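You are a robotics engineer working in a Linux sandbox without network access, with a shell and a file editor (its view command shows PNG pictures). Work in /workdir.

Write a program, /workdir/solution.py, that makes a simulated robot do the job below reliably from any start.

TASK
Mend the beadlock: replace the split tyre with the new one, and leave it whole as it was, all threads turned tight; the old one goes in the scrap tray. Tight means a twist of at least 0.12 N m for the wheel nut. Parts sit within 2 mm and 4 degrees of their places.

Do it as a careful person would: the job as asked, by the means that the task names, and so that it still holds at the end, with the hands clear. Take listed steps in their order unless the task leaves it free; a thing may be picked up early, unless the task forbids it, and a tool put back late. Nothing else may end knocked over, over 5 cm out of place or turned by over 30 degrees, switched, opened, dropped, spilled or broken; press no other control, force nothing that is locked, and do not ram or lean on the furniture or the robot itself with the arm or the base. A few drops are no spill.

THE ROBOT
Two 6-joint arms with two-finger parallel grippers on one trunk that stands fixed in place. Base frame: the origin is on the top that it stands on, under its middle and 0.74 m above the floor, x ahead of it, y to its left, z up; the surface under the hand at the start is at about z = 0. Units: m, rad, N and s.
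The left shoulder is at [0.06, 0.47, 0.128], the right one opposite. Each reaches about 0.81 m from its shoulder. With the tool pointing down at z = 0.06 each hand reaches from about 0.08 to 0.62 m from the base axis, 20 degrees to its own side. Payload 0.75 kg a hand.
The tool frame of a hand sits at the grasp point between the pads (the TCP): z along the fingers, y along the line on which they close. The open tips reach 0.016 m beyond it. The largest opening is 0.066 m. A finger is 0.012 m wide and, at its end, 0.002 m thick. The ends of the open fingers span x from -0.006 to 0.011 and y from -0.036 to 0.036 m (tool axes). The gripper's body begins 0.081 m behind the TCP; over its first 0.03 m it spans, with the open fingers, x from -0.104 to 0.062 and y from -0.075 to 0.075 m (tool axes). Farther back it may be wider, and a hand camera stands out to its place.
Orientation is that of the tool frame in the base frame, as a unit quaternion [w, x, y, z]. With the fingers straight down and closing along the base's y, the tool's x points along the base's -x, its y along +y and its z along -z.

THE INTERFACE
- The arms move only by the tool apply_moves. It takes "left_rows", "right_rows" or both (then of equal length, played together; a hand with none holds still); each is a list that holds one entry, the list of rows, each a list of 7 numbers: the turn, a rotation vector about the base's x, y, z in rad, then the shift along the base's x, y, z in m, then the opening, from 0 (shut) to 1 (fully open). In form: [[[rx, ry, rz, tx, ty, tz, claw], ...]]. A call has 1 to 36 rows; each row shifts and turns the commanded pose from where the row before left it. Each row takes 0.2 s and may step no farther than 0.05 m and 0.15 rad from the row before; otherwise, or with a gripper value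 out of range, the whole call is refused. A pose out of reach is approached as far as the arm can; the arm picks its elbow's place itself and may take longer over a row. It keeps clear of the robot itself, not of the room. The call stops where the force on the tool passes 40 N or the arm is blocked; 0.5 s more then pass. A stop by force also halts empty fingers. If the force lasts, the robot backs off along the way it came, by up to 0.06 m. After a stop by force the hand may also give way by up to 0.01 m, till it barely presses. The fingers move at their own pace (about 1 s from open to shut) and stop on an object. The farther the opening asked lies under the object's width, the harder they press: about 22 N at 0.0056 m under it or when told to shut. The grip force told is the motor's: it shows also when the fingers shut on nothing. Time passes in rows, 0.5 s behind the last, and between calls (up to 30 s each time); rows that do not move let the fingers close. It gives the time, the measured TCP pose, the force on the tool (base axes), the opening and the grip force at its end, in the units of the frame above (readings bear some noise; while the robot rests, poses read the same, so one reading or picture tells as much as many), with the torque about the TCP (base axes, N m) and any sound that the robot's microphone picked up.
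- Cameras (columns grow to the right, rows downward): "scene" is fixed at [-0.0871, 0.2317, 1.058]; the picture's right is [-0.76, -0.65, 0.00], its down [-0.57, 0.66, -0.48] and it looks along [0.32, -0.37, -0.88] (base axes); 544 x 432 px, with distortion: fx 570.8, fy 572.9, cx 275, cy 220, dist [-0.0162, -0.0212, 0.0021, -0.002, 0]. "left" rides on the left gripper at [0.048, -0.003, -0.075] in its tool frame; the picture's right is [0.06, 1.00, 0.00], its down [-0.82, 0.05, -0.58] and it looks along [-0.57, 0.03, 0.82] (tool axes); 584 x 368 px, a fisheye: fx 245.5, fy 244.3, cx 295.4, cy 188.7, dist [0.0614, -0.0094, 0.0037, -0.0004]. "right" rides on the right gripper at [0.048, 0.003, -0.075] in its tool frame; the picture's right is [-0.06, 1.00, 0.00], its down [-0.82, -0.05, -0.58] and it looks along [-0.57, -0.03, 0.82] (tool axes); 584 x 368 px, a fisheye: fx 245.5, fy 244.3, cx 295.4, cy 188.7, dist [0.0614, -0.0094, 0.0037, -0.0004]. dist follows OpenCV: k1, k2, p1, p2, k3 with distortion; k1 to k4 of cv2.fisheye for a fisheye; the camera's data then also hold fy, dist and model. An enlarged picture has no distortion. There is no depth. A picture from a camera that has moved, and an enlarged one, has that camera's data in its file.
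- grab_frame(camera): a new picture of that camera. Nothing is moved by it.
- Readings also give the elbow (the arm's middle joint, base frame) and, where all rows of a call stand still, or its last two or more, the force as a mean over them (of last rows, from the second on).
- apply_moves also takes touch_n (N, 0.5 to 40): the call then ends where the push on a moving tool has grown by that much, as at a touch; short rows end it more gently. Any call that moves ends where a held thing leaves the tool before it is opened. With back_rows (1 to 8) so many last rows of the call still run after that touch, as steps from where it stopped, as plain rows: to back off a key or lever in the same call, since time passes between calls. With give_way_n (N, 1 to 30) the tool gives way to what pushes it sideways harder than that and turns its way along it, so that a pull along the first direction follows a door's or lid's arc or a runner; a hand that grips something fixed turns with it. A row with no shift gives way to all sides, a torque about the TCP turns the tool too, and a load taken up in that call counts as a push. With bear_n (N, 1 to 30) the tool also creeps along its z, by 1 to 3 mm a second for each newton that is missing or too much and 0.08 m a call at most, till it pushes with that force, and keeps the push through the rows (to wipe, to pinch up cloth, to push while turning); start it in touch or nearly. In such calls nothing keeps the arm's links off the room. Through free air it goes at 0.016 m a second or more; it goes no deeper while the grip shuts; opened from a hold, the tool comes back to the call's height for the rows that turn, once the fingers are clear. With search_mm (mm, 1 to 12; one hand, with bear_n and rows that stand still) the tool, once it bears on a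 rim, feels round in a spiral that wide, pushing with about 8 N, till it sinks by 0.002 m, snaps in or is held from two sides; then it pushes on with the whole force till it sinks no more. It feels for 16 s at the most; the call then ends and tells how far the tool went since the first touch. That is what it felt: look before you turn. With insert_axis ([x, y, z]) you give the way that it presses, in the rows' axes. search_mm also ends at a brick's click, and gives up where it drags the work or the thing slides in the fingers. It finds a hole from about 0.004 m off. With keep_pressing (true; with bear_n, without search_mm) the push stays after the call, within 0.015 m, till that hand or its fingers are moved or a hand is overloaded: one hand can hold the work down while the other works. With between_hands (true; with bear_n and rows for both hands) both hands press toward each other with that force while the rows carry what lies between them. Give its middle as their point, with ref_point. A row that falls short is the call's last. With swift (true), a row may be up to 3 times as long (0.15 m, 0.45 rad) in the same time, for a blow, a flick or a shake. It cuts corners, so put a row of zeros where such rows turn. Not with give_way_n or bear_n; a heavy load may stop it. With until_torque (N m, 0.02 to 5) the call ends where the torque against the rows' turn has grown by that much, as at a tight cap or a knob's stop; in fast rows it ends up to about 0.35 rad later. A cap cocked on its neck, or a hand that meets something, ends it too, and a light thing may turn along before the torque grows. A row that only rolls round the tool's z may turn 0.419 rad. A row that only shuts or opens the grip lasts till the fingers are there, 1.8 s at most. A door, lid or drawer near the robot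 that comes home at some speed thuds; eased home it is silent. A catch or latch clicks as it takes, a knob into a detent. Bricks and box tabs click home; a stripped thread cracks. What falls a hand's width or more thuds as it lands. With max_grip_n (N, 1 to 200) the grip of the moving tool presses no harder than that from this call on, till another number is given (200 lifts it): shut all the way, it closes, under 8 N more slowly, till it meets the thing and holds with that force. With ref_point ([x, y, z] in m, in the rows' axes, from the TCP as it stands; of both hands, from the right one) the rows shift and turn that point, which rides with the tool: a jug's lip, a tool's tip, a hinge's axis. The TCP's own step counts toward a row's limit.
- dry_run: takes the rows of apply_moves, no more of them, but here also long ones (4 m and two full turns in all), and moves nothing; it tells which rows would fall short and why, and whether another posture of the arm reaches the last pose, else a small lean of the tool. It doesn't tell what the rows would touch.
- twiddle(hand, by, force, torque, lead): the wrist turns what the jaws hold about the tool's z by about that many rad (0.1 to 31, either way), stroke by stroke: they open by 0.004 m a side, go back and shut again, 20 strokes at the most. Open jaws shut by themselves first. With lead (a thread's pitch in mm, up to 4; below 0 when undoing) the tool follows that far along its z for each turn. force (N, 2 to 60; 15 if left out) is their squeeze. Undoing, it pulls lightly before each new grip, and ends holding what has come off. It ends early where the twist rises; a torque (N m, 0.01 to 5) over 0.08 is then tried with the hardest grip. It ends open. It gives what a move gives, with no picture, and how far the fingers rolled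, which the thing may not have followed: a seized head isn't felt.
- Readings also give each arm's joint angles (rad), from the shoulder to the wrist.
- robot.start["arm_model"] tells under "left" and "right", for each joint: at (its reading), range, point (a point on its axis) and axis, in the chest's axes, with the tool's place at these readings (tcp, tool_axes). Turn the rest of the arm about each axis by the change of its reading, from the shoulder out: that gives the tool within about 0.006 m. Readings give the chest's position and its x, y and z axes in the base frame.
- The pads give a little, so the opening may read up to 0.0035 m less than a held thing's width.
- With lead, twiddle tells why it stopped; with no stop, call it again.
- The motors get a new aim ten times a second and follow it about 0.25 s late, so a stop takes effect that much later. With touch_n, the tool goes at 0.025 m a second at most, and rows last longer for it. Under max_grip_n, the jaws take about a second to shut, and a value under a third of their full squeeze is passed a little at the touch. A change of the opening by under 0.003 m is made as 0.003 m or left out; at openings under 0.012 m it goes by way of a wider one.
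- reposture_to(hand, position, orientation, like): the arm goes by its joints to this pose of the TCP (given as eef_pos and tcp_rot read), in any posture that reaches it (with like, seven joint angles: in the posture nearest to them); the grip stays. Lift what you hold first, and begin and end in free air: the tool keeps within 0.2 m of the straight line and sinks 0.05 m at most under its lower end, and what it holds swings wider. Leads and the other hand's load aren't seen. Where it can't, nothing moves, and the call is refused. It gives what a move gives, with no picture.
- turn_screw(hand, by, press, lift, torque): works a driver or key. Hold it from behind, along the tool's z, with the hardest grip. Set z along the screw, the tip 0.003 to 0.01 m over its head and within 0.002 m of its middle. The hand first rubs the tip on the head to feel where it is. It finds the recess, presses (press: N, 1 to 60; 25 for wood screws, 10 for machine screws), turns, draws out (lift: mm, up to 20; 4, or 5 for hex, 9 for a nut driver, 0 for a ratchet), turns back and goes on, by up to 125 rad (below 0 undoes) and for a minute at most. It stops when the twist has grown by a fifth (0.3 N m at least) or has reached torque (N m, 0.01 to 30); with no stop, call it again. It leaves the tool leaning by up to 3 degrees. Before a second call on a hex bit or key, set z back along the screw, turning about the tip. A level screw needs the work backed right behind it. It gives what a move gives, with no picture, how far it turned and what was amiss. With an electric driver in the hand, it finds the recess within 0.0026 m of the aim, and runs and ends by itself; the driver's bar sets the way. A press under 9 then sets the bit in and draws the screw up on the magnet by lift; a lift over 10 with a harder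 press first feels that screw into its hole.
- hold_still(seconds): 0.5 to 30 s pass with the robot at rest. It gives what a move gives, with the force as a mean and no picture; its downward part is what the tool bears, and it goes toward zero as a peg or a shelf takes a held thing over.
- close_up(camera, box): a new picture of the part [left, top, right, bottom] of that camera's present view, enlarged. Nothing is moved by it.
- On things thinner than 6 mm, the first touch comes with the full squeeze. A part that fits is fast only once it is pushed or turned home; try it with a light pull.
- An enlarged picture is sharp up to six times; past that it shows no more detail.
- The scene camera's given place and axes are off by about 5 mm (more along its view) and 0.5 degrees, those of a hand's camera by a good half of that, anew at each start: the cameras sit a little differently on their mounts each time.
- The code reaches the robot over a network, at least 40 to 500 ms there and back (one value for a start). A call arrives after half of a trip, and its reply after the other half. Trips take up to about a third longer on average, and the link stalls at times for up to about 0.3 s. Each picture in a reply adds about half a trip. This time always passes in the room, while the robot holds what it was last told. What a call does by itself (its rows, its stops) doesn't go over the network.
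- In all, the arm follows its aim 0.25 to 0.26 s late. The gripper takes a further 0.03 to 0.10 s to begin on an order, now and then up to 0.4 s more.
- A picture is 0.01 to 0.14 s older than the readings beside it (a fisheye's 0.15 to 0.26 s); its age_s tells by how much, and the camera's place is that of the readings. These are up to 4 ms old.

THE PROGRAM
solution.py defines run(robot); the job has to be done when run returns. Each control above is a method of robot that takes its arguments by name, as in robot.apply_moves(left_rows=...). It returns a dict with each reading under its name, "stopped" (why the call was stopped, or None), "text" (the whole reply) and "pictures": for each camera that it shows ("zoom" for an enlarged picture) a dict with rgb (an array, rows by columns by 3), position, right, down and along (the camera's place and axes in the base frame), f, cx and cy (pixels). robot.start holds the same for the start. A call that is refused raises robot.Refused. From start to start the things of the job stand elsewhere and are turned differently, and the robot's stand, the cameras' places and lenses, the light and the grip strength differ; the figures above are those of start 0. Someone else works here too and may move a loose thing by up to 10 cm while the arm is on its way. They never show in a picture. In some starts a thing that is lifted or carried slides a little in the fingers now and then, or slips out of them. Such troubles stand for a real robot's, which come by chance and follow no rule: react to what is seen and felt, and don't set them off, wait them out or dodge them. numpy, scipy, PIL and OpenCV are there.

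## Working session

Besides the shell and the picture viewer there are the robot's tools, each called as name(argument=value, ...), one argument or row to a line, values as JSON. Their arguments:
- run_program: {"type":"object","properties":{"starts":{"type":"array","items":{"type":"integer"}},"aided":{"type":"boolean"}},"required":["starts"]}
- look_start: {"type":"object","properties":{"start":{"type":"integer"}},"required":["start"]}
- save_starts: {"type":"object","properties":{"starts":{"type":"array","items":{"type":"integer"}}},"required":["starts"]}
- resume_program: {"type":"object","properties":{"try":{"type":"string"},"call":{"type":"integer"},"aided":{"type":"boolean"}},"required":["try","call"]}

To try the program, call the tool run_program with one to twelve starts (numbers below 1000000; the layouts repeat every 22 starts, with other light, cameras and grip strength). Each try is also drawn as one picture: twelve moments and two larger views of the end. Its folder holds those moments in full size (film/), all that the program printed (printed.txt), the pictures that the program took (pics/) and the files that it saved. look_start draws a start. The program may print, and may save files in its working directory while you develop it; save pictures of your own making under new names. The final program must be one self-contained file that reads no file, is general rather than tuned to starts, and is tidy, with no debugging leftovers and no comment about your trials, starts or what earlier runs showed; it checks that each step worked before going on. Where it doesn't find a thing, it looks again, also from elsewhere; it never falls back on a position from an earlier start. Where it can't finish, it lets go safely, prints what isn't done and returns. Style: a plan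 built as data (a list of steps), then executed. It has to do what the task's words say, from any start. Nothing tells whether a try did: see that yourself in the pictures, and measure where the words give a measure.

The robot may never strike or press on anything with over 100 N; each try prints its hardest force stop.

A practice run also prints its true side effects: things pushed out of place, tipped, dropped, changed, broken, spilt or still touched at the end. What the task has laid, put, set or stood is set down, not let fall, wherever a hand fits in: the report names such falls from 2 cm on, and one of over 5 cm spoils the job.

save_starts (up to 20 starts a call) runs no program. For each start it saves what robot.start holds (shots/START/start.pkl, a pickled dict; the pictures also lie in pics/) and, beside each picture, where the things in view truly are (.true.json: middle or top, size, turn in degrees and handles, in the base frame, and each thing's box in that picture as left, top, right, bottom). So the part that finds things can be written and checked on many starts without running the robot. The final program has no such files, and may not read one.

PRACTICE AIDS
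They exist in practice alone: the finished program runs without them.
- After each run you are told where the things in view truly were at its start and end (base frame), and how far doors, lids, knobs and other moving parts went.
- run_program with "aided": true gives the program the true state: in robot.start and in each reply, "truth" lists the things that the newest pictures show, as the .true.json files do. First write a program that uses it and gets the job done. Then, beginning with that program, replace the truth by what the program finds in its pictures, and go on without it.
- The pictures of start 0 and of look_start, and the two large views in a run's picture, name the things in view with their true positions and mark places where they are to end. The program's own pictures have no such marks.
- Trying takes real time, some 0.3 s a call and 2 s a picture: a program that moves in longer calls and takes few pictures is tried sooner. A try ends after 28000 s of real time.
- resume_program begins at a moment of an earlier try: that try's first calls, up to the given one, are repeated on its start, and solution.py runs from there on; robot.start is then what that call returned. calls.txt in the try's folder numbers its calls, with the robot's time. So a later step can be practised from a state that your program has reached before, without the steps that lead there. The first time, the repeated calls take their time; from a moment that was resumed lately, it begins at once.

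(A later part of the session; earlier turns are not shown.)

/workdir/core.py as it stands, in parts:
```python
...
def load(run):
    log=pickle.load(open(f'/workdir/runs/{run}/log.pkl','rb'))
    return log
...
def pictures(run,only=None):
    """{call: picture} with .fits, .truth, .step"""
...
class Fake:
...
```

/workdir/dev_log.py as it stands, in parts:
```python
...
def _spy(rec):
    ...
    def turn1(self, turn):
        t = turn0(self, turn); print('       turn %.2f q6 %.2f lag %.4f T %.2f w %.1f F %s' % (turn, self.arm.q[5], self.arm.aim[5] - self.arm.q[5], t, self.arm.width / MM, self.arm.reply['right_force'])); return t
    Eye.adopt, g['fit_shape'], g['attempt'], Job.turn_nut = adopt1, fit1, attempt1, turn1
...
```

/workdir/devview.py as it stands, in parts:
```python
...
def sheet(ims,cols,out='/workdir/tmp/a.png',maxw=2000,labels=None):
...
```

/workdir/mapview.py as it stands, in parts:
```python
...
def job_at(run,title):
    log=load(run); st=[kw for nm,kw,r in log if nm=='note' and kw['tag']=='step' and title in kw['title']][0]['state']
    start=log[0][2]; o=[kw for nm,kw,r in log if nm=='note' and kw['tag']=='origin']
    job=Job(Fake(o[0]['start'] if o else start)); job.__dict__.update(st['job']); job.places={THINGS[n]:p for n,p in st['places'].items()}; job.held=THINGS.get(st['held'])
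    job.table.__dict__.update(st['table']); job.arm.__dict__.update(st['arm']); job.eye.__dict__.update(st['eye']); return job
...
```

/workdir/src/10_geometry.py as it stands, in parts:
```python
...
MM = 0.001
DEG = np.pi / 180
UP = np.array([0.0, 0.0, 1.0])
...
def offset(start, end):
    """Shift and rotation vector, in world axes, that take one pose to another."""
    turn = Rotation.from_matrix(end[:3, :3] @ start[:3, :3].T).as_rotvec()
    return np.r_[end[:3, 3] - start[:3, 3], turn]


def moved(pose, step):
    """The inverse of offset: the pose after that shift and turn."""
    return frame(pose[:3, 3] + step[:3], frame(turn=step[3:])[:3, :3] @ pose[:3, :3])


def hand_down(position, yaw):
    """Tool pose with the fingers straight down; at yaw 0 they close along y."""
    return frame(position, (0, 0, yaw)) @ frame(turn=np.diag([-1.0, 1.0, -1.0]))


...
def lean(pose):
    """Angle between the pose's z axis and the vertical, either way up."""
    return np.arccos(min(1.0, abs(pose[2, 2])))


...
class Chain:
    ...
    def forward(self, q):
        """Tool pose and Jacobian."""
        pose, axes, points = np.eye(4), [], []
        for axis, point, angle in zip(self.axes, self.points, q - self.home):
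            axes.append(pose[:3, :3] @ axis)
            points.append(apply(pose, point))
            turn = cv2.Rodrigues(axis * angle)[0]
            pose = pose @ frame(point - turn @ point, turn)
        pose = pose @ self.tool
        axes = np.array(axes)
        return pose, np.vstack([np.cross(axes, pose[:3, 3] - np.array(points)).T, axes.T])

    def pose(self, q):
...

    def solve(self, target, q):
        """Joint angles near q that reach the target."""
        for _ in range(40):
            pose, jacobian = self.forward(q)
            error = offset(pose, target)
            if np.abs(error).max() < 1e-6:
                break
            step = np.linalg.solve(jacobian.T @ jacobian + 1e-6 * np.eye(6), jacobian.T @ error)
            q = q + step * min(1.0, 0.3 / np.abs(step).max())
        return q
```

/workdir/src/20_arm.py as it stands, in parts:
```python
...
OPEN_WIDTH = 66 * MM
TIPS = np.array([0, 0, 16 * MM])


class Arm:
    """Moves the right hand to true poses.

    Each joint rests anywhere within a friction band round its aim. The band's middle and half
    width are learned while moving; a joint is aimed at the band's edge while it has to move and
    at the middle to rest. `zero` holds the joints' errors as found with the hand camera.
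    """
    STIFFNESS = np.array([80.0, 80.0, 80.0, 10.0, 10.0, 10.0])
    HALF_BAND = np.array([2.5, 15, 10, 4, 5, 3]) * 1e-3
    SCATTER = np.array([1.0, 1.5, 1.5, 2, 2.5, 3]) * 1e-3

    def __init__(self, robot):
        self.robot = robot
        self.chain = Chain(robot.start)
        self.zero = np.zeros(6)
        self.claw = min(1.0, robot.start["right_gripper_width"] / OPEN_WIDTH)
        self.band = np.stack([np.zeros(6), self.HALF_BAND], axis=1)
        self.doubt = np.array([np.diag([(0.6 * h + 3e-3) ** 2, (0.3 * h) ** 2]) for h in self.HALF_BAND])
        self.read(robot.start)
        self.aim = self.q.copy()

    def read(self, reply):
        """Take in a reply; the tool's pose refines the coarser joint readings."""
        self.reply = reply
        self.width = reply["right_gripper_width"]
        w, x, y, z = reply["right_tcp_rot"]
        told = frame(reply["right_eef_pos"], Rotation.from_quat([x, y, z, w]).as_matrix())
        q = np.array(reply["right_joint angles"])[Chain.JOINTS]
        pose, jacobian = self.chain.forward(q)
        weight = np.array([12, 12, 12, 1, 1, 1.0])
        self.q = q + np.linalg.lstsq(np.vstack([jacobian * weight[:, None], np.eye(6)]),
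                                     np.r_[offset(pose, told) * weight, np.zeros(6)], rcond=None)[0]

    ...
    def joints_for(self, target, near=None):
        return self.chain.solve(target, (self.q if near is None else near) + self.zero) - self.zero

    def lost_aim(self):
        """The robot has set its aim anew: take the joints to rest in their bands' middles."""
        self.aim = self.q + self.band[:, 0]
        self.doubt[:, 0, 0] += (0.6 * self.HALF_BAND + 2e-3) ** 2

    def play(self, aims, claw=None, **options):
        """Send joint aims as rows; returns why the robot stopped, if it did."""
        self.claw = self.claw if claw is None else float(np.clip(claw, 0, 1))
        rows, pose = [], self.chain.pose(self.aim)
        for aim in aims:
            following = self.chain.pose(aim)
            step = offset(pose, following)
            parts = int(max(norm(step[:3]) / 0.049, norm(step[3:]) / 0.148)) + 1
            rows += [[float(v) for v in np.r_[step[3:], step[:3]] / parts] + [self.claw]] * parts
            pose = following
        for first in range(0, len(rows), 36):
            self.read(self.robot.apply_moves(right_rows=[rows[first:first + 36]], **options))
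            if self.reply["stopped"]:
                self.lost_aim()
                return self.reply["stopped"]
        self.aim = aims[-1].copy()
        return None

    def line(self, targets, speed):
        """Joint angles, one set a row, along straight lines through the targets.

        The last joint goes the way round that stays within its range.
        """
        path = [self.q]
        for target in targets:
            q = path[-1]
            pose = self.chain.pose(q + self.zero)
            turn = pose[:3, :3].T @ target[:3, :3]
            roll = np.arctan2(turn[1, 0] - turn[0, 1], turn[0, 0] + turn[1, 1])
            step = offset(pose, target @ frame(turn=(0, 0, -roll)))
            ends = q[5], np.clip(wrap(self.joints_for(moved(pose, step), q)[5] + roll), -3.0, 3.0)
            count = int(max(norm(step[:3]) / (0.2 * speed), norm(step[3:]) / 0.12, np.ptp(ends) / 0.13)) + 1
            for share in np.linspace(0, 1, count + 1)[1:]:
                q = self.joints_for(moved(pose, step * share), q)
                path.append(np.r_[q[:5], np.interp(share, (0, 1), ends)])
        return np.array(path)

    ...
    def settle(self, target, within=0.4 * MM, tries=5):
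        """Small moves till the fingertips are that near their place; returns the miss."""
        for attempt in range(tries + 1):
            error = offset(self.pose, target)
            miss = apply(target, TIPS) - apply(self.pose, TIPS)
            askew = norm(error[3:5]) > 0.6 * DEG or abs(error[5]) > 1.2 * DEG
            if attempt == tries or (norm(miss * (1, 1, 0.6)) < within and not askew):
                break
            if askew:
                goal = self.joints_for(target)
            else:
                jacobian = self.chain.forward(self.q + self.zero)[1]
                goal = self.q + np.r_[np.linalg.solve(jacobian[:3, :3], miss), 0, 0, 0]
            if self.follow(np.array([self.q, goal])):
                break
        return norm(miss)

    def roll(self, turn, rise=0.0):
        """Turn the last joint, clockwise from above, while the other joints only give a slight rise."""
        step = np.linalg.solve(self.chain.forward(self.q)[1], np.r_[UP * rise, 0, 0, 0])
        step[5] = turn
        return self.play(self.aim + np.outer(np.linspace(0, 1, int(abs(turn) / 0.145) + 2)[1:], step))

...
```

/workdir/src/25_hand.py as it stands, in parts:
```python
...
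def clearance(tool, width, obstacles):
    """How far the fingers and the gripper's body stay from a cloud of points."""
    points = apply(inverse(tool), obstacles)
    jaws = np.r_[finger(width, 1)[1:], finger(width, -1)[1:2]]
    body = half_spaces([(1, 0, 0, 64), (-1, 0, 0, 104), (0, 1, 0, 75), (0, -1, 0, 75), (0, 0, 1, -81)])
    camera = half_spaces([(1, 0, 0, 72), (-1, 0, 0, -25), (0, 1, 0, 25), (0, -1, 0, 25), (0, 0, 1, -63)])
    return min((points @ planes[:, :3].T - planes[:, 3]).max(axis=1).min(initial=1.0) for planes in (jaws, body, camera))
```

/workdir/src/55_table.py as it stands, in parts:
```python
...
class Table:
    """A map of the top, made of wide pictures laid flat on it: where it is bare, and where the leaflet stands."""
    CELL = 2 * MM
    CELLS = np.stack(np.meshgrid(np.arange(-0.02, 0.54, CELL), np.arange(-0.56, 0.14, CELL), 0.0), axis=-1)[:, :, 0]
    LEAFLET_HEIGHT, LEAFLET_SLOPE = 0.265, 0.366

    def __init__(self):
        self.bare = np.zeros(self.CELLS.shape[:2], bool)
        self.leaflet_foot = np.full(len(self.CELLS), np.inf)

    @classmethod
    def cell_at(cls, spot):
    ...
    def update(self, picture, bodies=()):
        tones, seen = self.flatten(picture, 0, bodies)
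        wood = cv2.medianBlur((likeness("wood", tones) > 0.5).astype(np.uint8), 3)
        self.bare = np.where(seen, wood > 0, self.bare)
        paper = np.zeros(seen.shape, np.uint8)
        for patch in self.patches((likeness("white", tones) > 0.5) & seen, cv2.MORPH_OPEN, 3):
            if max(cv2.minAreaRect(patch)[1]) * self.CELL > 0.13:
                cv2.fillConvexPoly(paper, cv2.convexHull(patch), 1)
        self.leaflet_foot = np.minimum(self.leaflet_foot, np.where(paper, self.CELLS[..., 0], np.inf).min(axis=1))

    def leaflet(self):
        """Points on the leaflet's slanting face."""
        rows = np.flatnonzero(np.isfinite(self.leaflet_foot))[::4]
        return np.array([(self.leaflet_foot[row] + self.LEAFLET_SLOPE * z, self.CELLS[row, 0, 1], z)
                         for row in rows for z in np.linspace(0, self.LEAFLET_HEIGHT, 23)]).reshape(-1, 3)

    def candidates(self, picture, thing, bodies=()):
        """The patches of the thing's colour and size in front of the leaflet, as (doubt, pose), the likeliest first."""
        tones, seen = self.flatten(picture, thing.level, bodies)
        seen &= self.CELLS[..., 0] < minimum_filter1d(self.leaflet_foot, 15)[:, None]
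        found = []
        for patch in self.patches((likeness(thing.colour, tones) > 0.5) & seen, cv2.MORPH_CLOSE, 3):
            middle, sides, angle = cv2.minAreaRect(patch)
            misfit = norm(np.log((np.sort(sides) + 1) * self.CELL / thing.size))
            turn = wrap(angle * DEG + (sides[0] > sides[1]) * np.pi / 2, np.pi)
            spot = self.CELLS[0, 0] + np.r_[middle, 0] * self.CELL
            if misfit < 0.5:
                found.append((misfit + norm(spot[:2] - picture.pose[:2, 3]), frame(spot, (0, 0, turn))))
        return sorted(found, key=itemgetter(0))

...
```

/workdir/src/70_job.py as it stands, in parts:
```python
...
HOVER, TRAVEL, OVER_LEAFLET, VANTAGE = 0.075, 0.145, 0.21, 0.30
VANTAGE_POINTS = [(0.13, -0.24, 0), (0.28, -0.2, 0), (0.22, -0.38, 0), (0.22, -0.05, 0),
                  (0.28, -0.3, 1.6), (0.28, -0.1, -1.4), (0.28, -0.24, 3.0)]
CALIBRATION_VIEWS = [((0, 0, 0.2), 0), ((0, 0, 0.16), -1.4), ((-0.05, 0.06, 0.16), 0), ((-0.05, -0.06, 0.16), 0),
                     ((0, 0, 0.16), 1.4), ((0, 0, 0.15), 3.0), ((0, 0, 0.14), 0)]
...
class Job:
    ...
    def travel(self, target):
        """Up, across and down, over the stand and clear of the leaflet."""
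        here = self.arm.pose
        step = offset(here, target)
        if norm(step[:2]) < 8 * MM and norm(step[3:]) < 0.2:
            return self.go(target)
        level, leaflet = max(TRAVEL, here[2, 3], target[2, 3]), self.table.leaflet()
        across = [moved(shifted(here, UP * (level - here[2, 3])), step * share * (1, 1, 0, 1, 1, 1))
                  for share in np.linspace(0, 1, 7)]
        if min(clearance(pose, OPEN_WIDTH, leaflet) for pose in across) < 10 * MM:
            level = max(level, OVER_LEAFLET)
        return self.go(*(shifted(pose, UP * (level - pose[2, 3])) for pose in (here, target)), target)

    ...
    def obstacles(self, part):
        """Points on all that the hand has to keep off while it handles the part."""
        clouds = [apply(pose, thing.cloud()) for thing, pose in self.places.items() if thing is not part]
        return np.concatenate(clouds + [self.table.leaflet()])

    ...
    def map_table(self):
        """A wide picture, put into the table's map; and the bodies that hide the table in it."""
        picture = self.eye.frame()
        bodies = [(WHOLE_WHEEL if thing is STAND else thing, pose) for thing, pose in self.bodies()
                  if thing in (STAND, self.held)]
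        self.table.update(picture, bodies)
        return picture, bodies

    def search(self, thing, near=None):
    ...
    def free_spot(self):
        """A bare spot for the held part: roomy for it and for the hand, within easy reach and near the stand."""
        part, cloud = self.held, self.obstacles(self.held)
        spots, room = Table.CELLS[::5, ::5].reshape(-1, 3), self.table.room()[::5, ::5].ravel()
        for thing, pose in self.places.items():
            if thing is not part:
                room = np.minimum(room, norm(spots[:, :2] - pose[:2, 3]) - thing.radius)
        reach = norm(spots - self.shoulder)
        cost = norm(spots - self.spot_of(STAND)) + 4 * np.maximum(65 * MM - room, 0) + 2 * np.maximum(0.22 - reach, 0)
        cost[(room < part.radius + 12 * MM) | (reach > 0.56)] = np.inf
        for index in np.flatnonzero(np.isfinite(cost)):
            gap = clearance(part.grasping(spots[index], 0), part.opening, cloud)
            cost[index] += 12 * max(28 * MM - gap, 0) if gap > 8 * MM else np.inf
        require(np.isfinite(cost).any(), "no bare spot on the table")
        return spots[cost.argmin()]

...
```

View /workdir/tmp/a.png

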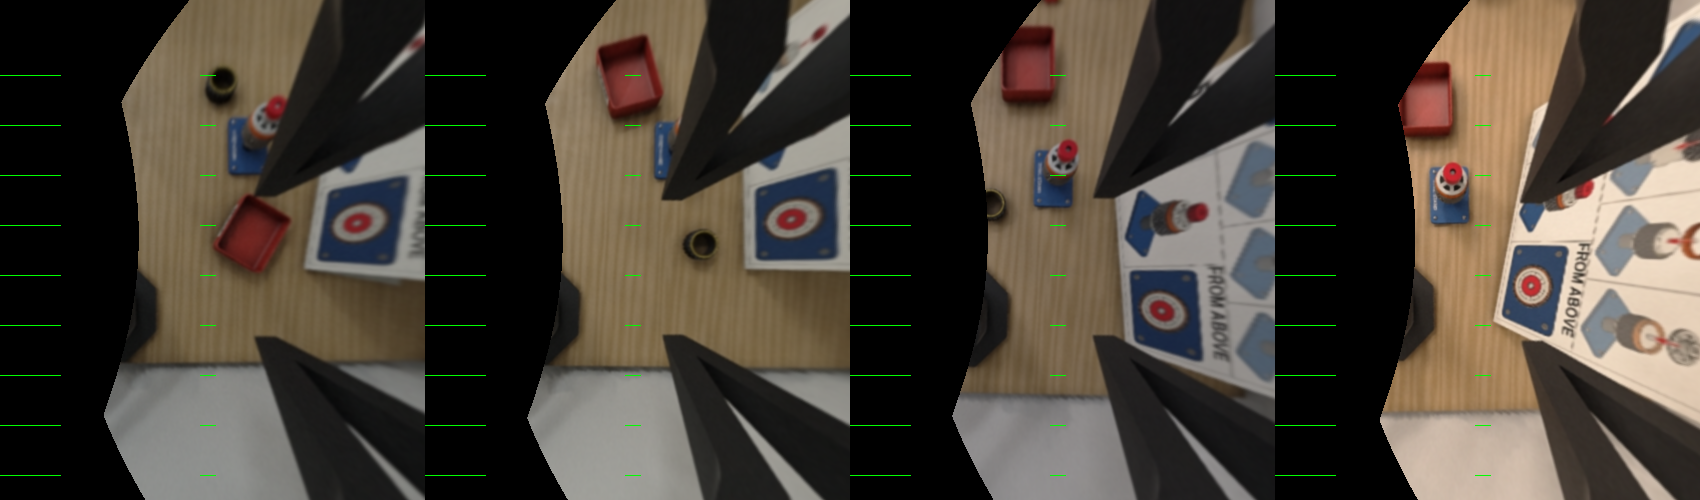

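```bash
cd /workdir; sed -n '/== set the face/,$p' runs/023_start20/out.txt | cut -c1-190 | head -24; echo; sed -n '/== put on the face/,/== put on the nut/p' runs/023_start9/out.txt | cut -c1-190; echo;  sed -n '/== put on the nut/,/== turn the/p' runs/023_start15/out.txt | cut -c1-190
```

```text
== set the face aside call 122 t 298
  125 wheel face n105 1.00 at [201. -249.5 73.2] d[-0.2 0.1 0.2] tilt 0.0 hand [2.4 -1.6 80.9] w36.4 | fix 0.91 rel [-0.2 0.1 73.2] | true [197. -250. 73.] y-89.0 t0
  130 wheel face n 79 0.98 at [201. -250. 73.3] d[0. -0.5 0.] tilt 0.1 hand [2.9 -0.6 22.1] w36.4 | fix 0.92 rel [-0.2 -0.5 73.3] | true [197. -250. 73.] y-90.0 t0
   !! call 132 stopped: stopped in row 6 (right hand): the held thing left the tool; the commanded pose is now the measured one
set the face aside: stopped in row 6 (right hand): the held thing left the tool; the commanded pose is now the measured one
  137 wheel face n 0 0.00 at [202.6 -250.6 0.] d[0. 0. 0.] tilt 0.0 hand [-1.6 -0.3 145.9] w36.0 | fix 0.91 rel [1.4 -1. 0.] | true [197. -250. 73.] y-74.0 t0
set the face aside: the wheel face isn't to be seen
set the face aside: the wheel face isn't to be seen
set the face aside: the wheel face isn't to be seen
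set the face aside: the wheel face isn't to be seen
== put away what is held call 207 t 508
== take the hand clear call 207 t 508
Not done: set the face aside; set the bead ring aside; put the split tyre in the scrap tray; put on the new tyre; put on the bead ring; put on the face; put on the nut; turn the nut tight
cpu 14 s

== put on the face call 244 t 456
  247 wheel face n128 0.97 at [112. -157.9 0.7] d[0. -0.2 0.2] tilt 0.4 hand [-0.5 -2.4 75.4] w36.0 | true [109. -157. 0.] y-90.0 t0
  252 wheel face n100 0.90 at [111.5 -158.5 0.6] d[-0.5 -0.6 -0.2] tilt 0.3 hand [4.9 -2. 22.7] w36.0 | true [109. -157. 0.] y-90.0 t0
  254 wheel face n100 0.90 at [111.3 -158.2 0.6] d[-0.2 0.2 0.1] tilt 0.3 hand [3.3 -0. 21.4] w36.0 | true [109. -157. 0.] y-90.0 t0
  257 wheel face n 81 0.94 at [111. -160.3 52.7] d[-0.1 0.1 0.1] tilt 0.2 hand [3.1 0.1 21.4] w18.6 | true [108. -159. 52.] y-90.0 t0
  259 wheel face n 71 0.77 at [250.3 -205.7 114.3] d[-0.1 -0. 0.] tilt 0.9 hand [3.2 0. 21.3] w18.6 | fix 0.93 rel [-0.7 -0.7 114.3] | true [247. -201. 114.] y-86.0 t1
  264 wheel face n 69 0.76 at [252. -206.4 100.9] d[-0. 0. 0.] tilt 0.3 hand [3.2 0.1 21.3] w18.6 | fix 0.94 rel [1. -1.4 100.9] | true [248. -201. 100.] y-86.0 t0
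  268 wheel face n 68 0.79 at [250.8 -205.1 101.6] d[0. -0. -0.] tilt 0.3 hand [3.2 0. 21.3] w18.6 | fix 0.94 rel [-0.1 -0.1 101.6] | true [247. -200. 101.] y-86.0 t0
  270 wheel face n 73 0.84 at [251.4 -203.9 97.] d[-0. 0. 0.] tilt 0.4 hand [3.2 0. 21.3] w18.6 | fix 0.92 rel [0.4 1.1 97.] | true [247. -199. 97.] y-86.0 t0
   !! call 271 stopped: stopped in row 7 (right hand): the force on the tool passed its limit at 44 N (the readings are from after the stop); the commanded pose is now the measured one
put on the face: stopped in row 7 (right hand): the force on the tool passed its limit at 44 N (the readings are from after the stop); the commanded pose is now the measured one
  273 wheel face n 71 0.76 at [251. -204.5 130.8] d[-1.3 -0.2 0.9] tilt 6.1 hand [4.5 -0. 20.4] w18.6 | fix 0.92 rel [0.1 0.6 130.8] | true [248. -199. 130.] y-84.0 t6
  275 wheel face n 64 0.58 at [251.5 -206. 112.4] d[-0.2 0. -0.1] tilt 2.8 hand [4.7 0. 20.5] w18.6 | fix 0.86 rel [0.5 -0.9 112.4] | true [248. -201. 112.] y-85.0 t0
  280 wheel face n 66 0.58 at [251.2 -204.3 102.4] d[-0. -0. 0.] tilt 0.4 hand [4.8 -0. 20.5] w18.6 | fix 0.85 rel [0.2 0.7 102.4] | true [248. -199. 102.] y-86.0 t3
  284 wheel face n 67 0.59 at [250.6 -205.5 101.7] d[0. 0. -0.1] tilt 0.4 hand [4.8 0. 20.5] w18.6 | fix 0.88 rel [-0.3 -0.4 101.7] | true [247. -200. 101.] y-85.0 t3
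  288 wheel face n 45 0.43 at [251.2 -204.3 97.5] d[0.3 -0. -3.7] tilt 6.9 hand [5.1 -0.1 24.2] w18.6 | fix 0.87 rel [0.2 0.8 97.5] | true [247. -199. 101.] y-85.0 t3
put on the face: the wheel face isn't in the fingers as it was taken
  290 wheel face n 64 0.59 at [249.8 -205.4 123.1] d[0. 0. -0.1] tilt 0.4 hand [4.8 0. 20.6] w18.6 | fix 0.87 rel [-1.2 -0.4 123.1] | true [246. -200. 123.] y-84.0 t3
  292 wheel face n 67 0.58 at [251.3 -204.3 113.] d[-0. -0. -0.] tilt 0.4 hand [4.8 0. 20.6] w18.6 | fix 0.86 rel [0.3 0.7 113.] | true [248. -199. 113.] y-85.0 t3
  296 wheel face n 67 0.59 at [250.9 -205.3 101.9] d[0. -0. 0.1] tilt 0.4 hand [4.7 0. 20.5] w18.6 | fix 0.87 rel [-0. -0.2 101.9] | true [248. -200. 102.] y-85.0 t3
  298 wheel face n 52 0.61 at [250. -205.5 96.2] d[-0.1 -0. 1.1] tilt 1.1 hand [4.7 -0. 19.4] w18.6 | fix 0.90 rel [-1. -0.5 96.2] | true [247. -200. 95.] y-85.0 t3
  303 wheel face n105 1.00 at [250.7 -205.7 73.4] d[-0.3 -0.6 0.4] tilt 0.2 hand [1.1 -1.3 73.] w35.7 | fix 0.89 rel [-0.3 -0.6 73.4] | true [247. -200. 73.] y-85.0 t0
== put on the nut call 303 t 535

== put on the nut call 285 t 517
  288 wheel nut n 0 0.00 at [352.8 -329.7 1.3] d[0. 0. 0.] tilt 0.0 hand [3.9 -1.4 75.8] w44.5 | true [261. -354. 1.] y-67.0 t0
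  292 wheel nut n 66 0.92 at [262.4 -351.2 0.9] d[-0.6 -0.2 0.9] tilt 0.2 hand [5.8 -0.8 74.2] w44.5 | true [261. -354. 1.] y-67.0 t0
  297 wheel nut n 65 0.90 at [262.3 -351.2 1.3] d[-0.1 -0. 0.4] tilt 0.4 hand [1.5 1.1 16.4] w44.5 | true [261. -354. 1.] y-67.0 t0
  301 wheel nut n 66 0.92 at [262.5 -351.6 0.9] d[0.1 -0.3 -0.4] tilt 0.5 hand [0.2 1.1 17.] w44.5 | true [261. -354. 1.] y-67.0 t0
  305 wheel nut n 64 0.88 at [262.5 -351.3 1.1] d[0. 0.3 0.2] tilt 0.6 hand [1.6 0.7 17.5] w44.5 | true [261. -354. 1.] y-67.0 t0
  308 wheel nut n 53 0.92 at [259.9 -352.8 57.8] d[-0.1 0. 0.3] tilt 0.8 hand [2. 0. 17.5] w26.9 | true [259. -356. 57.] y-67.0 t0
  310 wheel nut n 52 0.93 at [343.2 -197.1 112.5] d[0.1 0. -0.2] tilt 1.4 hand [1.9 0. 17.7] w26.9 | fix 0.91 rel [-3.4 -1.1 112.5] | true [345. -200. 112.] y-69.0 t1
  315 wheel nut n 55 0.97 at [346.4 -196.3 99.3] d[0.1 -0. -0.] tilt 1.0 hand [1.9 0. 17.8] w26.9 | fix 0.91 rel [-0.2 -0.3 99.3] | true [347. -200. 99.] y-69.0 t1
  317 wheel nut n 52 0.92 at [347.5 -195.2 97.4] d[-0.1 -0. 0.] tilt 0.8 hand [1.9 -0. 17.7] w26.9 | fix 0.90 rel [0.9 0.8 97.4] | true [348. -199. 97.] y-69.0 t1
  322 wheel nut n 51 0.91 at [347.5 -196.4 100.5] d[-0.2 0. 0.1] tilt 1.7 hand [2.1 0. 17.6] w26.9 | fix 0.89 rel [0.9 -0.4 100.5] | true [348. -200. 100.] y-69.0 t1
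  326 wheel nut n 52 0.93 at [345.7 -195.5 103.] d[0.1 0. -0.1] tilt 1.7 hand [2. 0. 17.8] w26.9 | fix 0.88 rel [-1. 0.5 103.] | true [347. -199. 103.] y-69.0 t1
  330 wheel nut n 52 0.93 at [346.5 -196.1 101.2] d[-0.1 0. 0.1] tilt 1.7 hand [2.1 0. 17.7] w26.9 | fix 0.89 rel [-0.1 -0.1 101.2] | true [348. -200. 101.] y-69.0 t1
  332 wheel nut n 51 0.91 at [347. -195.7 97.8] d[-0. -0. -0.] tilt 1.5 hand [2.1 0. 17.7] w26.9 | fix 0.90 rel [0.4 0.3 97.8] | true [348. -199. 97.] y-69.0 t1
  337 wheel nut n 53 0.95 at [348. -194.8 101.] d[-0. 0. -0.] tilt 1.8 hand [2.1 0. 17.7] w26.9 | fix 0.89 rel [1.4 1.2 101.] | true [349. -199. 101.] y-69.0 t2
  341 wheel nut n 52 0.93 at [345.7 -197.1 102.2] d[-0. -0. 0.1] tilt 0.5 hand [2.2 0. 17.6] w26.9 | fix 0.89 rel [-0.9 -1.1 102.2] | true [347. -201. 102.] y-69.0 t1
  345 wheel nut n 49 0.90 at [346.9 -195.5 102.3] d[-0. -0. 0.] tilt 0.3 hand [2.2 0. 17.6] w26.9 | fix 0.92 rel [0.3 0.5 102.3] | true [348. -199. 102.] y-69.0 t1
  349 wheel nut n 53 0.95 at [347.2 -195.3 102.2] d[-0. 0. 0.] tilt 0.7 hand [2.2 0. 17.6] w26.9 | fix 0.89 rel [0.6 0.7 102.2] | true [348. -199. 101.] y-69.0 t1
  352 wheel nut n 49 0.90 at [347.1 -196.1 101.7] d[0.1 -0. -0.1] tilt 0.4 hand [2.1 0. 17.7] w26.9 | fix 0.90 rel [0.4 -0.1 101.7] | true [348. -200. 101.] y-69.0 t1
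  354 wheel nut n 54 0.96 at [347.3 -195. 97.8] d[-0. -0. 0.] tilt 0.2 hand [2.2 0. 17.6] w26.9 | fix 0.90 rel [0.7 1. 97.8] | true [348. -199. 97.] y-69.0 t1
  359 wheel nut n 55 0.97 at [345.3 -196.9 100.2] d[-0.1 0. 0.] tilt 0.9 hand [2.2 0. 17.6] w26.9 | fix 0.91 rel [-1.3 -0.9 100.2] | true [346. -201. 100.] y-69.0 t1
  363 wheel nut n 50 0.91 at [346.7 -196. 101.8] d[0. 0. -0.] tilt 0.1 hand [2.2 0. 17.6] w26.9 | fix 0.89 rel [0. -0.1 101.8] | true [348. -200. 101.] y-69.0 t1
  365 wheel nut n 52 0.93 at [347.2 -195.1 98.1] d[-0.1 -0. 0.1] tilt 0.4 hand [2.2 0. 17.6] w26.9 | fix 0.90 rel [0.6 0.9 98.1] | true [348. -199. 98.] y-69.0 t1
put on the nut: the wheel nut doesn't go on
  367 wheel nut n 52 0.93 at [344.9 -196.2 127.7] d[0. -0. -0.] tilt 0.4 hand [2.2 0. 17.6] w26.9 | fix 0.89 rel [-1.7 -0.2 127.7] | true [346. -200. 127.] y-69.0 t1
  369 wheel nut n 54 0.96 at [347.9 -195.1 114.2] d[0. -0. -0.] tilt 0.4 hand [2.2 0. 17.7] w26.9 | fix 0.89 rel [1.3 0.8 114.2] | true [348. -200. 114.] y-69.0 t1
  374 wheel nut n 52 0.92 at [348.1 -195.9 104.2] d[0.1 0. -0.] tilt 0.7 hand [2.1 0. 17.7] w26.9 | fix 0.90 rel [1.5 0.1 104.2] | true [349. -200. 104.] y-69.0 t1
  378 wheel nut n 50 0.89 at [346.5 -196.1 102.] d[-0.1 0. 0.1] tilt 0.4 hand [2.2 0.1 17.5] w26.9 | fix 0.89 rel [-0.1 -0.1 102.] | true [347. -200. 101.] y-69.0 t0
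  380 wheel nut n 56 0.98 at [346.8 -195.6 97.3] d[0. -0. -0.] tilt 0.1 hand [2.2 0. 17.6] w26.9 | fix 0.88 rel [0.1 0.4 97.3] | true [348. -200. 97.] y-69.0 t1
  384 wheel nut n 49 0.90 at [347.1 -196.5 101.5] d[0.1 0. -0.1] tilt 0.5 hand [2.1 0. 17.7] w26.9 | fix 0.91 rel [0.5 -0.5 101.5] | true [348. -200. 101.] y-69.0 t1
  388 wheel nut n 52 0.93 at [347.3 -196.7 101.9] d[-0. -0. -0.] tilt 0.4 hand [2.1 0. 17.7] w26.9 | fix 0.89 rel [0.6 -0.7 101.9] | true [348. -201. 101.] y-69.0 t1
  392 wheel nut n 52 0.93 at [345.4 -196.6 101.6] d[-0. 0. 0.1] tilt 0.2 hand [2.2 0.1 17.6] w26.9 | fix 0.90 rel [-1.2 -0.6 101.6] | true [346. -201. 101.] y-69.0 t0
  396 wheel nut n 52 0.93 at [347.5 -195.6 102.7] d[-0. -0. 0.] tilt 0.1 hand [2.2 0. 17.6] w26.9 | fix 0.89 rel [0.9 0.4 102.7] | true [348. -200. 102.] y-69.0 t1
  400 wheel nut n 55 0.97 at [347.3 -196.3 101.4] d[-0. 0. 0.] tilt 0.3 hand [2.2 0. 17.6] w26.9 | fix 0.90 rel [0.7 -0.3 101.4] | true [348. -201. 100.] y-68.0 t0
  402 wheel nut n 58 1.00 at [346. -196. 95.2] d[-0.1 0. -0.1] tilt 0.1 hand [2.4 0.1 17.7] w26.9 | fix 0.89 rel [-0.6 -0. 95.2] | true [347. -200. 95.] y-69.0 t0
  407 wheel nut n 68 0.95 at [346.4 -196.1 95.1] d[-0.3 -0.1 0.4] tilt 0.2 hand [0.6 0.8 50.4] w43.7 | fix 0.89 rel [-0.3 -0.1 95.1] | true [347. -200. 95.] y-69.0 t0
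== turn the nut tight call 407 t 678
```

```bash
cd /workdir; cat > q.py <<'E'
from mapview import *
import sys
def replay(run,title,lo,hi):
    job=job_at(run,title); arm=job.arm; log=load(run); n=0; on=False; ch=arm.chain
    print('band mid',(arm.band[:,0]*1e3).round(1),'half',(arm.band[:,1]*1e3).round(1))
    aim=arm.aim.copy(); 
    for name,kw,r in log[1:]:
        if name=='note':
            if kw['tag']=='step' and title in kw['title']: on=True
            continue
        n+=1
        if not on or name!='apply_moves': continue
        pose=ch.pose(aim); q0=arm.q.copy(); A=[]
        for row in kw['right_rows'][0]:
            pose=moved(pose,np.r_[row[3:6],row[:3]]); aim=ch.solve(pose,aim); A.append(aim)
        arm.read(r); A=np.array(A)
        if lo<=n<=hi and len(A)>2:
            d=offset(ch.pose(q0),ch.pose(arm.q))[:3]*1e3; b=q0[0]; rad=np.array([np.cos(b),np.sin(b),0]); tan=np.cross(UP,rad)
            f=lambda v:' '.join('%6.1f'%x for x in (v*1e3)[[0,1,2,4]])
            print(n,len(A),'dq',f(arm.q-q0),'| edge-q',f(A[-2]-arm.q),'| rest-q',f(A[-1]-arm.q),'| r t z %5.1f %5.1f %5.1f'%(d@rad,d@tan,d[2]),r['right_force'])
replay('023_start15','put on the nut',309,366)
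E
python3 q.py
```

```text
band mid [ -0.3  -8.1 -44.7   2.7  40.9  -9.9] half [ 1.2 15.8  6.6  1.2  1.8  2.4]
309 14 dq  240.9  441.0 -711.3  286.1 | edge-q    2.6    6.7  -31.3   29.3 | rest-q    0.1   -3.5  -39.8   35.1 | r t z 152.5  91.8  54.6 [-1.6, -1.8, -0.3]
311 6 dq   -0.4   16.2   16.2  -36.2 | edge-q   -5.5    5.7  -30.6   25.7 | rest-q   -4.4   -5.0  -38.2   33.1 | r t z   2.5  -0.0 -11.1 [0.9, 1.3, -0.2]
312 5 dq   -5.4    0.9   -2.3    0.8 | edge-q   -4.7    6.1  -46.0   34.5 | rest-q   -0.4   -4.4  -38.4   34.5 | r t z   0.5  -2.1   0.3 [0.0, -1.2, -0.4]
313 5 dq   -0.4    0.6    0.1   -5.1 | edge-q    4.3   -4.7  -38.9   40.4 | rest-q    0.3   -4.7  -38.9   40.4 | r t z   1.0   0.0  -0.3 [2.3, 2.2, 2.8]
314 5 dq    1.8   -0.9    8.9   -3.7 | edge-q    3.2  -17.1  -36.5   39.0 | rest-q   -1.4   -6.5  -44.0   39.0 | r t z  -1.9   0.7  -2.2 [-0.9, -1.5, -1.9]
316 6 dq   -3.3   -0.3    6.7  -16.0 | edge-q   -4.0    9.9  -29.3   25.8 | rest-q    0.4   -1.7  -35.7   33.7 | r t z   1.2  -0.1  -1.8 [0.0, 0.3, 8.5]
318 5 dq    2.8   -0.6   -3.2   16.3 | edge-q    1.5  -20.3  -52.1   46.2 | rest-q   -2.9   -8.7  -45.8   38.3 | r t z  -2.3   0.5   1.2 [-2.1, -2.5, -2.5]
319 5 dq   -5.0    0.9   -4.8   -3.9 | edge-q   -3.1  -25.1  -48.9   40.7 | rest-q    1.0  -12.4  -41.0   40.7 | r t z   2.2  -1.8   1.0 [3.3, 1.8, 0.5]
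320 5 dq    1.9   -1.0    0.7   -0.7 | edge-q    3.0  -29.2  -30.6   37.5 | rest-q   -0.4  -15.3  -38.3   37.5 | r t z  -0.0   1.0   0.2 [0.8, 0.0, -2.1]
321 5 dq   -1.7   -3.1    2.5   -1.3 | edge-q   -2.7  -29.5  -30.4   38.0 | rest-q    0.7  -14.6  -39.1   38.0 | r t z  -0.5  -0.4   0.5 [1.3, 1.6, -1.5]
323 5 dq    3.1   -3.5    4.8   -3.1 | edge-q    2.1  -27.8  -33.9   39.0 | rest-q   -1.1  -12.4  -42.7   39.0 | r t z  -0.8   1.5   0.0 [1.2, 1.4, -1.3]
324 5 dq   -3.0   -2.0   -2.9    0.1 | edge-q   -2.3  -27.2  -47.3   36.7 | rest-q    0.7  -11.7  -38.8   36.7 | r t z   0.9  -0.8   1.6 [-0.6, -1.3, -1.6]
325 5 dq    7.7    6.3  -12.1   20.4 | edge-q   -0.6    3.7  -43.1   37.7 | rest-q   -3.3  -11.8  -35.0   28.3 | r t z  -0.5   1.0   1.0 [-0.9, -1.1, -1.5]
327 5 dq   -2.7    1.7   -0.3   -6.7 | edge-q   -4.5    6.0  -46.3   41.0 | rest-q   -2.3   -9.5  -38.9   41.0 | r t z   1.4  -0.8  -0.6 [4.2, 4.0, 1.5]
328 5 dq   -1.6   -1.6    7.6   -4.9 | edge-q   -3.7  -26.6  -34.3   39.5 | rest-q   -1.3  -10.7  -41.7   39.5 | r t z  -1.2  -0.5  -1.5 [2.4, 0.9, -1.1]
329 5 dq   -1.1   -0.6   -0.2   -0.1 | edge-q   -0.5  -28.2  -32.1   34.7 | rest-q   -0.5  -12.4  -39.0   34.7 | r t z   0.1  -0.1   0.3 [-0.7, -0.2, -2.3]
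331 6 dq   -0.1    2.4    8.9  -17.4 | edge-q    1.0    9.8  -28.9   26.5 | rest-q   -1.3   -6.2  -35.8   33.7 | r t z   0.8   0.0  -3.5 [-0.4, -0.7, 0.5]
333 5 dq    2.0   -0.1  -11.7   19.4 | edge-q   -0.2    4.6  -48.1   43.8 | rest-q   -2.5  -11.3  -41.1   36.5 | r t z  -0.4   0.2   3.4 [-1.2, -1.5, -3.3]
334 5 dq   -1.0   -0.3   -1.3   -2.4 | edge-q   -1.2  -28.0  -38.8   37.4 | rest-q   -1.2  -12.1  -38.8   37.4 | r t z   0.9  -0.2   0.5 [2.8, 2.6, 0.2]
335 5 dq   -2.2   -0.8    2.1   -3.2 | edge-q    0.6  -29.7  -31.8   38.2 | rest-q    0.6  -13.3  -39.0   38.2 | r t z   0.0  -0.4  -0.3 [3.9, 4.1, 0.6]
336 5 dq    0.3   -0.5    1.4   -4.4 | edge-q    1.1  -31.3  -30.3   39.4 | rest-q   -1.0  -14.8  -37.7   39.4 | r t z   0.5   0.4  -0.2 [3.7, 3.6, 0.4]
338 5 dq   13.0  -20.7   27.1  -30.9 | edge-q    0.7  -30.4  -31.7   32.9 | rest-q   -1.6  -13.4  -39.4   40.5 | r t z  -1.5   0.9   0.6 [1.3, 2.0, -1.8]
339 5 dq   -2.2   -2.6    2.2   -1.8 | edge-q   -3.3  -30.8  -29.9   38.2 | rest-q   -1.0  -13.8  -37.5   38.2 | r t z  -0.3  -0.4   0.4 [5.2, 5.3, 0.9]
340 5 dq   -2.0   -4.5    6.7   -1.3 | edge-q   -2.1  -27.4  -34.6   37.7 | rest-q    0.1  -10.4  -42.4   37.7 | r t z  -1.7  -0.3  -0.2 [2.6, 1.6, 0.4]
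342 5 dq    0.7    3.5   -5.9   -1.6 | edge-q   -2.0    5.7  -47.4   39.0 | rest-q   -2.0  -11.0  -39.9   39.0 | r t z   2.0   0.7   0.3 [1.5, 1.4, 0.1]
343 5 dq    2.6    5.8   -6.8    6.1 | edge-q    2.1    3.0  -43.4   43.2 | rest-q    0.2  -14.1  -35.9   36.8 | r t z   0.8  -0.6  -0.3 [4.4, 4.1, 1.0]
344 5 dq    0.7   -4.5    4.9   -2.6 | edge-q   -1.3  -27.2  -32.5   39.0 | rest-q   -1.3  -10.4  -39.4   39.0 | r t z  -0.9   0.7   0.4 [5.6, 4.5, 1.7]
346 5 dq   -0.7   -0.2    7.1   -4.0 | edge-q   -3.8  -11.4  -37.6   40.9 | rest-q   -1.7  -11.4  -44.4   40.9 | r t z  -1.3   0.1  -2.0 [-0.6, 1.0, -2.4]
347 5 dq   -3.0   -0.1   -5.6   -1.3 | edge-q   -2.3  -29.8  -43.3   37.8 | rest-q    0.1  -13.4  -37.2   37.8 | r t z   1.9  -1.0   1.7 [1.1, 1.0, -1.3]
348 5 dq    0.4   -0.6    1.3   -2.1 | edge-q    1.9  -31.3  -30.7   38.6 | rest-q   -0.4  -14.4  -36.3   38.6 | r t z   0.1   0.5  -0.1 [5.0, 5.2, 1.1]
350 5 dq    5.3    1.4   -0.8    8.6 | edge-q    1.1    3.8  -43.9   40.6 | rest-q   -1.1  -13.4  -37.7   34.1 | r t z  -1.4  -0.2  -0.3 [1.4, 0.9, -0.3]
351 5 dq   -0.1    0.6   -0.7   -1.6 | edge-q   -0.5    4.6  -44.6   37.6 | rest-q   -0.5  -12.7  -38.5   37.6 | r t z   0.5   0.1  -0.0 [-1.3, -1.1, -1.4]
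353 6 dq   -3.2    5.9    4.6  -12.0 | edge-q   -2.9    5.5  -23.1   24.1 | rest-q   -0.7  -11.9  -29.3   30.3 | r t z   0.9   0.4  -3.7 [3.0, 3.7, 6.2]
355 5 dq   -0.1   -8.9   -4.1   15.8 | edge-q    1.5  -28.4  -44.3   40.5 | rest-q   -0.7  -11.0  -38.2   34.3 | r t z  -1.8  -0.0   4.6 [1.7, 2.3, 0.1]
356 5 dq   -2.4    5.0   -3.4   -2.0 | edge-q   -1.7    2.5  -42.2   37.8 | rest-q    0.5  -14.5  -36.0   37.8 | r t z   1.3  -0.5  -1.0 [1.2, 1.9, -1.4]
357 5 dq   -0.0   -3.4    2.2   -1.2 | edge-q   -0.3  -29.3  -30.5   37.0 | rest-q   -0.3  -12.5  -36.4   37.0 | r t z  -0.4   0.4   0.7 [4.3, 4.3, 1.0]
358 5 dq   -0.5   -0.5    7.9   -1.7 | edge-q   -2.9  -12.6  -36.7   37.5 | rest-q   -1.0  -12.6  -42.9   37.5 | r t z  -2.0   0.1  -2.1 [-0.6, -1.0, -3.0]
360 5 dq    7.9   -5.5   -2.0   -4.2 | edge-q   -0.0  -25.2  -45.3   32.9 | rest-q   -2.0   -8.6  -40.0   39.0 | r t z   1.6  -0.0   2.9 [0.1, 0.2, -2.0]
361 5 dq   -0.3    3.7    1.1    3.5 | edge-q   -3.1    3.2  -33.2   33.1 | rest-q   -1.4  -12.9  -38.8   33.1 | r t z  -1.1   0.1  -1.8 [-2.1, -2.6, -3.9]
362 5 dq   -0.6    0.5   -2.7   -2.2 | edge-q   -3.5    4.3  -44.6   38.8 | rest-q   -1.7  -11.7  -38.9   38.8 | r t z   1.2  -0.4   0.6 [-2.2, -1.3, -2.5]
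364 6 dq    2.5    3.7    8.7  -16.9 | edge-q   -1.1    9.0  -28.8   28.5 | rest-q   -3.0   -7.0  -34.4   34.0 | r t z   0.8   0.3  -3.8 [-2.6, -2.6, -1.0]
366 7 dq   -1.3  -33.9  -57.5   92.6 | edge-q   -1.3  -22.2  -51.9   42.7 | rest-q   -1.3   -6.2  -46.3   37.2 | r t z  -2.1   0.6  29.6 [-0.2, 0.5, -1.2]
```

```bash
cd /workdir; python3 - <<'E'
def edit(f,*pairs):
    s=open(f).read()
    for a,b in pairs:
        assert s.count(a)==1,(f,a,s.count(a)); s=s.replace(a,b)
    open(f,'w').write(s)
open('ed.py','w').write('''def edit(f,*pairs):
    f='/workdir/src/'+f; s=open(f).read()
    for a,b in pairs:
        if isinstance(a,tuple): a=s[s.index(a[0]):s.index(a[1],s.index(a[0]))]
        assert s.count(a)==1,(f,a,s.count(a)); s=s.replace(a,b)
    open(f,'w').write(s)
''')
edit('src/10_geometry.py',
('"""Tool pose and Jacobian."""','"""Tool pose, Jacobian, and the elbow\'s place."""'),
("np.array(points)).T, axes.T])\n","np.array(points)).T, axes.T]), points[2]\n"),
('''    def solve(self''','''    def jacobian(self, q):
        return self.forward(q)[1]

    def elbow(self, q):
        return self.forward(q)[2]

    def solve(self'''),
("pose, jacobian = self.forward(q)","pose, jacobian, _ = self.forward(q)"))
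edit('src/20_arm.py',
("pose, jacobian = self.chain.forward(q)","pose, jacobian, _ = self.chain.forward(q)"),
("self.chain.forward(self.q + self.zero)[1]","self.chain.jacobian(self.q + self.zero)"),
("self.chain.forward(self.q)[1]","self.chain.jacobian(self.q)"),
("TIPS = np.array([0, 0, 16 * MM])\n","TIPS = np.array([0, 0, 16 * MM])\nELBOW_ROOM = 80 * MM\n"),
("""    at the middle to rest. `zero` holds the joints' errors as found with the hand camera.
""","""    at the middle to rest. `zero` holds the joints' errors as found with the hand camera, and `wall`
    the y of the wall on the right, which the elbow has to keep off.
"""),
("    STIFFNESS = np.array([80.0, 80.0, 80.0, 10.0, 10.0, 10.0])\n",""),
("        self.zero = np.zeros(6)\n","        self.zero, self.wall = np.zeros(6), NEAREST_WALL\n"),
("ELBOW_ROOM = 80 * MM\n","NEAREST_WALL, ELBOW_ROOM = -0.57, 0.08\n"),
('''    def lost_aim(self):''','''    def elbow_room(self, q):
        return self.chain.elbow(q + self.zero)[1] - self.wall - ELBOW_ROOM

    def joints_off_wall(self, target, near):
        """Joints for the target; where the elbow would swing back to the wall, the hand leans instead."""
        q = self.joints_for(target, near)
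        for tilt in np.arange(1, 30) * DEG:
            if self.elbow_room(q) > 0:
                break
            q = self.joints_for(moved(target, tilt * np.array([0, 0, 0, -np.sin(q[0]), np.cos(q[0]), 0])), q)
        return q

    def lost_aim(self):'''),
("                q = self.joints_for(moved(pose, step * share), q)\n","                q = self.joints_off_wall(moved(pose, step * share), q)\n"))
edit('src/55_table.py',
('where it is bare, and where the leaflet stands."""','where it is bare, and what stands round it."""'),
("np.arange(-0.56, 0.14, CELL)","np.arange(-0.74, 0.14, CELL)"),
("        self.leaflet_foot = np.full(len(self.CELLS), np.inf)\n","        self.leaflet_foot = np.full(len(self.CELLS), np.inf)\n        self.wall = NEAREST_WALL\n"),
('''        paper = np.zeros(seen.shape, np.uint8)
''','''        self.wall = self.CELLS[self.bare.sum(axis=1) > 25, 0, 1].min(initial=self.wall)
        seen &= self.CELLS[..., 1] > self.wall + 10 * MM
        paper = np.zeros(seen.shape, np.uint8)
'''),
('''    def leaflet(self):
        """Points on the leaflet's slanting face."""
        rows = np.flatnonzero(np.isfinite(self.leaflet_foot))[::4]
        return np.array([(self.leaflet_foot[row] + self.LEAFLET_SLOPE * z, self.CELLS[row, 0, 1], z)
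                         for row in rows for z in np.linspace(0, self.LEAFLET_HEIGHT, 23)]).reshape(-1, 3)
''','''    def surround(self):
        """Points on the leaflet's slanting face and on the wall."""
        rows, heights = np.flatnonzero(np.isfinite(self.leaflet_foot))[::4], np.linspace(0, self.LEAFLET_HEIGHT, 23)
        leaflet = [(self.leaflet_foot[row] + self.LEAFLET_SLOPE * z, self.CELLS[row, 0, 1], z) for row in rows for z in heights]
        return np.array(leaflet + [(x, self.wall, z) for x in self.CELLS[0, ::12, 0] for z in heights[::2]])
'''),
("        seen &= self.CELLS[..., 0] < minimum_filter1d(self.leaflet_foot, 15)[:, None]\n",
 "        seen &= (self.CELLS[..., 0] < minimum_filter1d(self.leaflet_foot, 15)[:, None]) & (self.CELLS[..., 1] > self.wall)\n"))
edit('src/70_job.py',
("""VANTAGE_POINTS = [(0.13, -0.24, 0), (0.28, -0.2, 0), (0.22, -0.38, 0), (0.22, -0.05, 0),
                  (0.28, -0.3, 1.6), (0.28, -0.1, -1.4), (0.28, -0.24, 3.0)]
""","""VANTAGE_POINTS = [(0.14, -0.2, 0), (0.22, -0.05, 0), (0.28, -0.28, 0), (0.32, -0.38, 2.9),
                  (0.28, -0.15, 2.9), (0.28, -0.1, -1.4), (0.33, -0.42, -0.7)]
"""),
("level, leaflet = max(TRAVEL, here[2, 3], target[2, 3]), self.table.leaflet()","level, surround = max(TRAVEL, here[2, 3], target[2, 3]), self.table.surround()"),
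("clearance(pose, OPEN_WIDTH, leaflet)","clearance(pose, OPEN_WIDTH, surround)"),
("clouds + [self.table.leaflet()]","clouds + [self.table.surround()]"),
("        self.table.update(picture, bodies)\n","        self.table.update(picture, bodies)\n        self.arm.wall = self.table.wall\n"),
("+ 2 * np.maximum(0.22 - reach, 0)","+ 2 * np.maximum(0.27 - reach, 0)"),
("(reach > 0.56)] = np.inf","(reach < 0.17) | (reach > 0.56)] = np.inf"),
)
E
sed -i 's/job.table.leaflet()/job.table.surround()/' mapview.py
cat > q.py <<'E'
from devview import *
ims=[]
for run in ('023_start2','023_start3','023_start7','023_start18','023_start11','022_start4','022_start14'):
    ps=pictures(run,lambda n,s:'tray' in s and 'new' in s); t=Table(); w=[]
    for p in list(ps.values())[:4]: t.update(p); w.append(round(t.wall,3))
    print(run,w)
    im=np.zeros((*t.bare.shape,3),np.uint8); im[t.bare]=(150,120,70)
    for r,x in enumerate(t.leaflet_foot):
        if np.isfinite(x): im[r,int((x+0.02)/0.002)]=(255,0,255)
    ims.append(im[::-1])
sheet(ims,7)
log=load('023_start2'); arm=Arm(Fake(log[0][2]))
for tgt in ((0.22,-0.38,0.3),(0.13,-0.32,0.145),(0.13,-0.32,0.075),(0.14,-0.2,0.3)):
    q=arm.line([hand_down(tgt,0)],0.15)[-1]; print(q,arm.chain.elbow(q),lean(arm.chain.pose(q))/DEG,arm.chain.pose(q)[:3,3])
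E
python3 q.py
```

```text
023_start2 [np.float64(-0.576), np.float64(-0.576), np.float64(-0.58)]
023_start3 [np.float64(-0.586), np.float64(-0.586), np.float64(-0.586)]
023_start7 [np.float64(-0.64), np.float64(-0.642), np.float64(-0.642), np.float64(-0.642)]
023_start18 [np.float64(-0.674), np.float64(-0.674), np.float64(-0.674), np.float64(-0.674)]
023_start11 [np.float64(-0.738), np.float64(-0.74), np.float64(-0.74), np.float64(-0.74)]
022_start4 [np.float64(-0.74), np.float64(-0.74), np.float64(-0.74), np.float64(-0.74)]
022_start14 [np.float64(-0.73), np.float64(-0.73), np.float64(-0.73), np.float64(-0.732)]
[ 0.5116 -0.326   1.7113  0.0003  2.1235  0.5109] [ 0.0254 -0.4893  0.4311] 21.000090537104857 [ 0.22 -0.38  0.3 ]
[ 1.1334 -0.2588  2.2112  0.0006  1.678   1.1324] [ 0.0519 -0.4872  0.4331] 28.000159464745668 [ 0.13  -0.32   0.145]
[ 1.1334 -0.2659  2.4311  0.0006  1.2907  1.1322] [ 0.051  -0.4892  0.4329] 18.000161241730407 [ 0.13  -0.32   0.075]
[ 1.2823 -0.2322  1.5803  0.0007  1.7937  1.2817] [ 0.0568 -0.4805  0.4335] 0.00018427671270905384 [ 0.14 -0.2   0.3 ]
```

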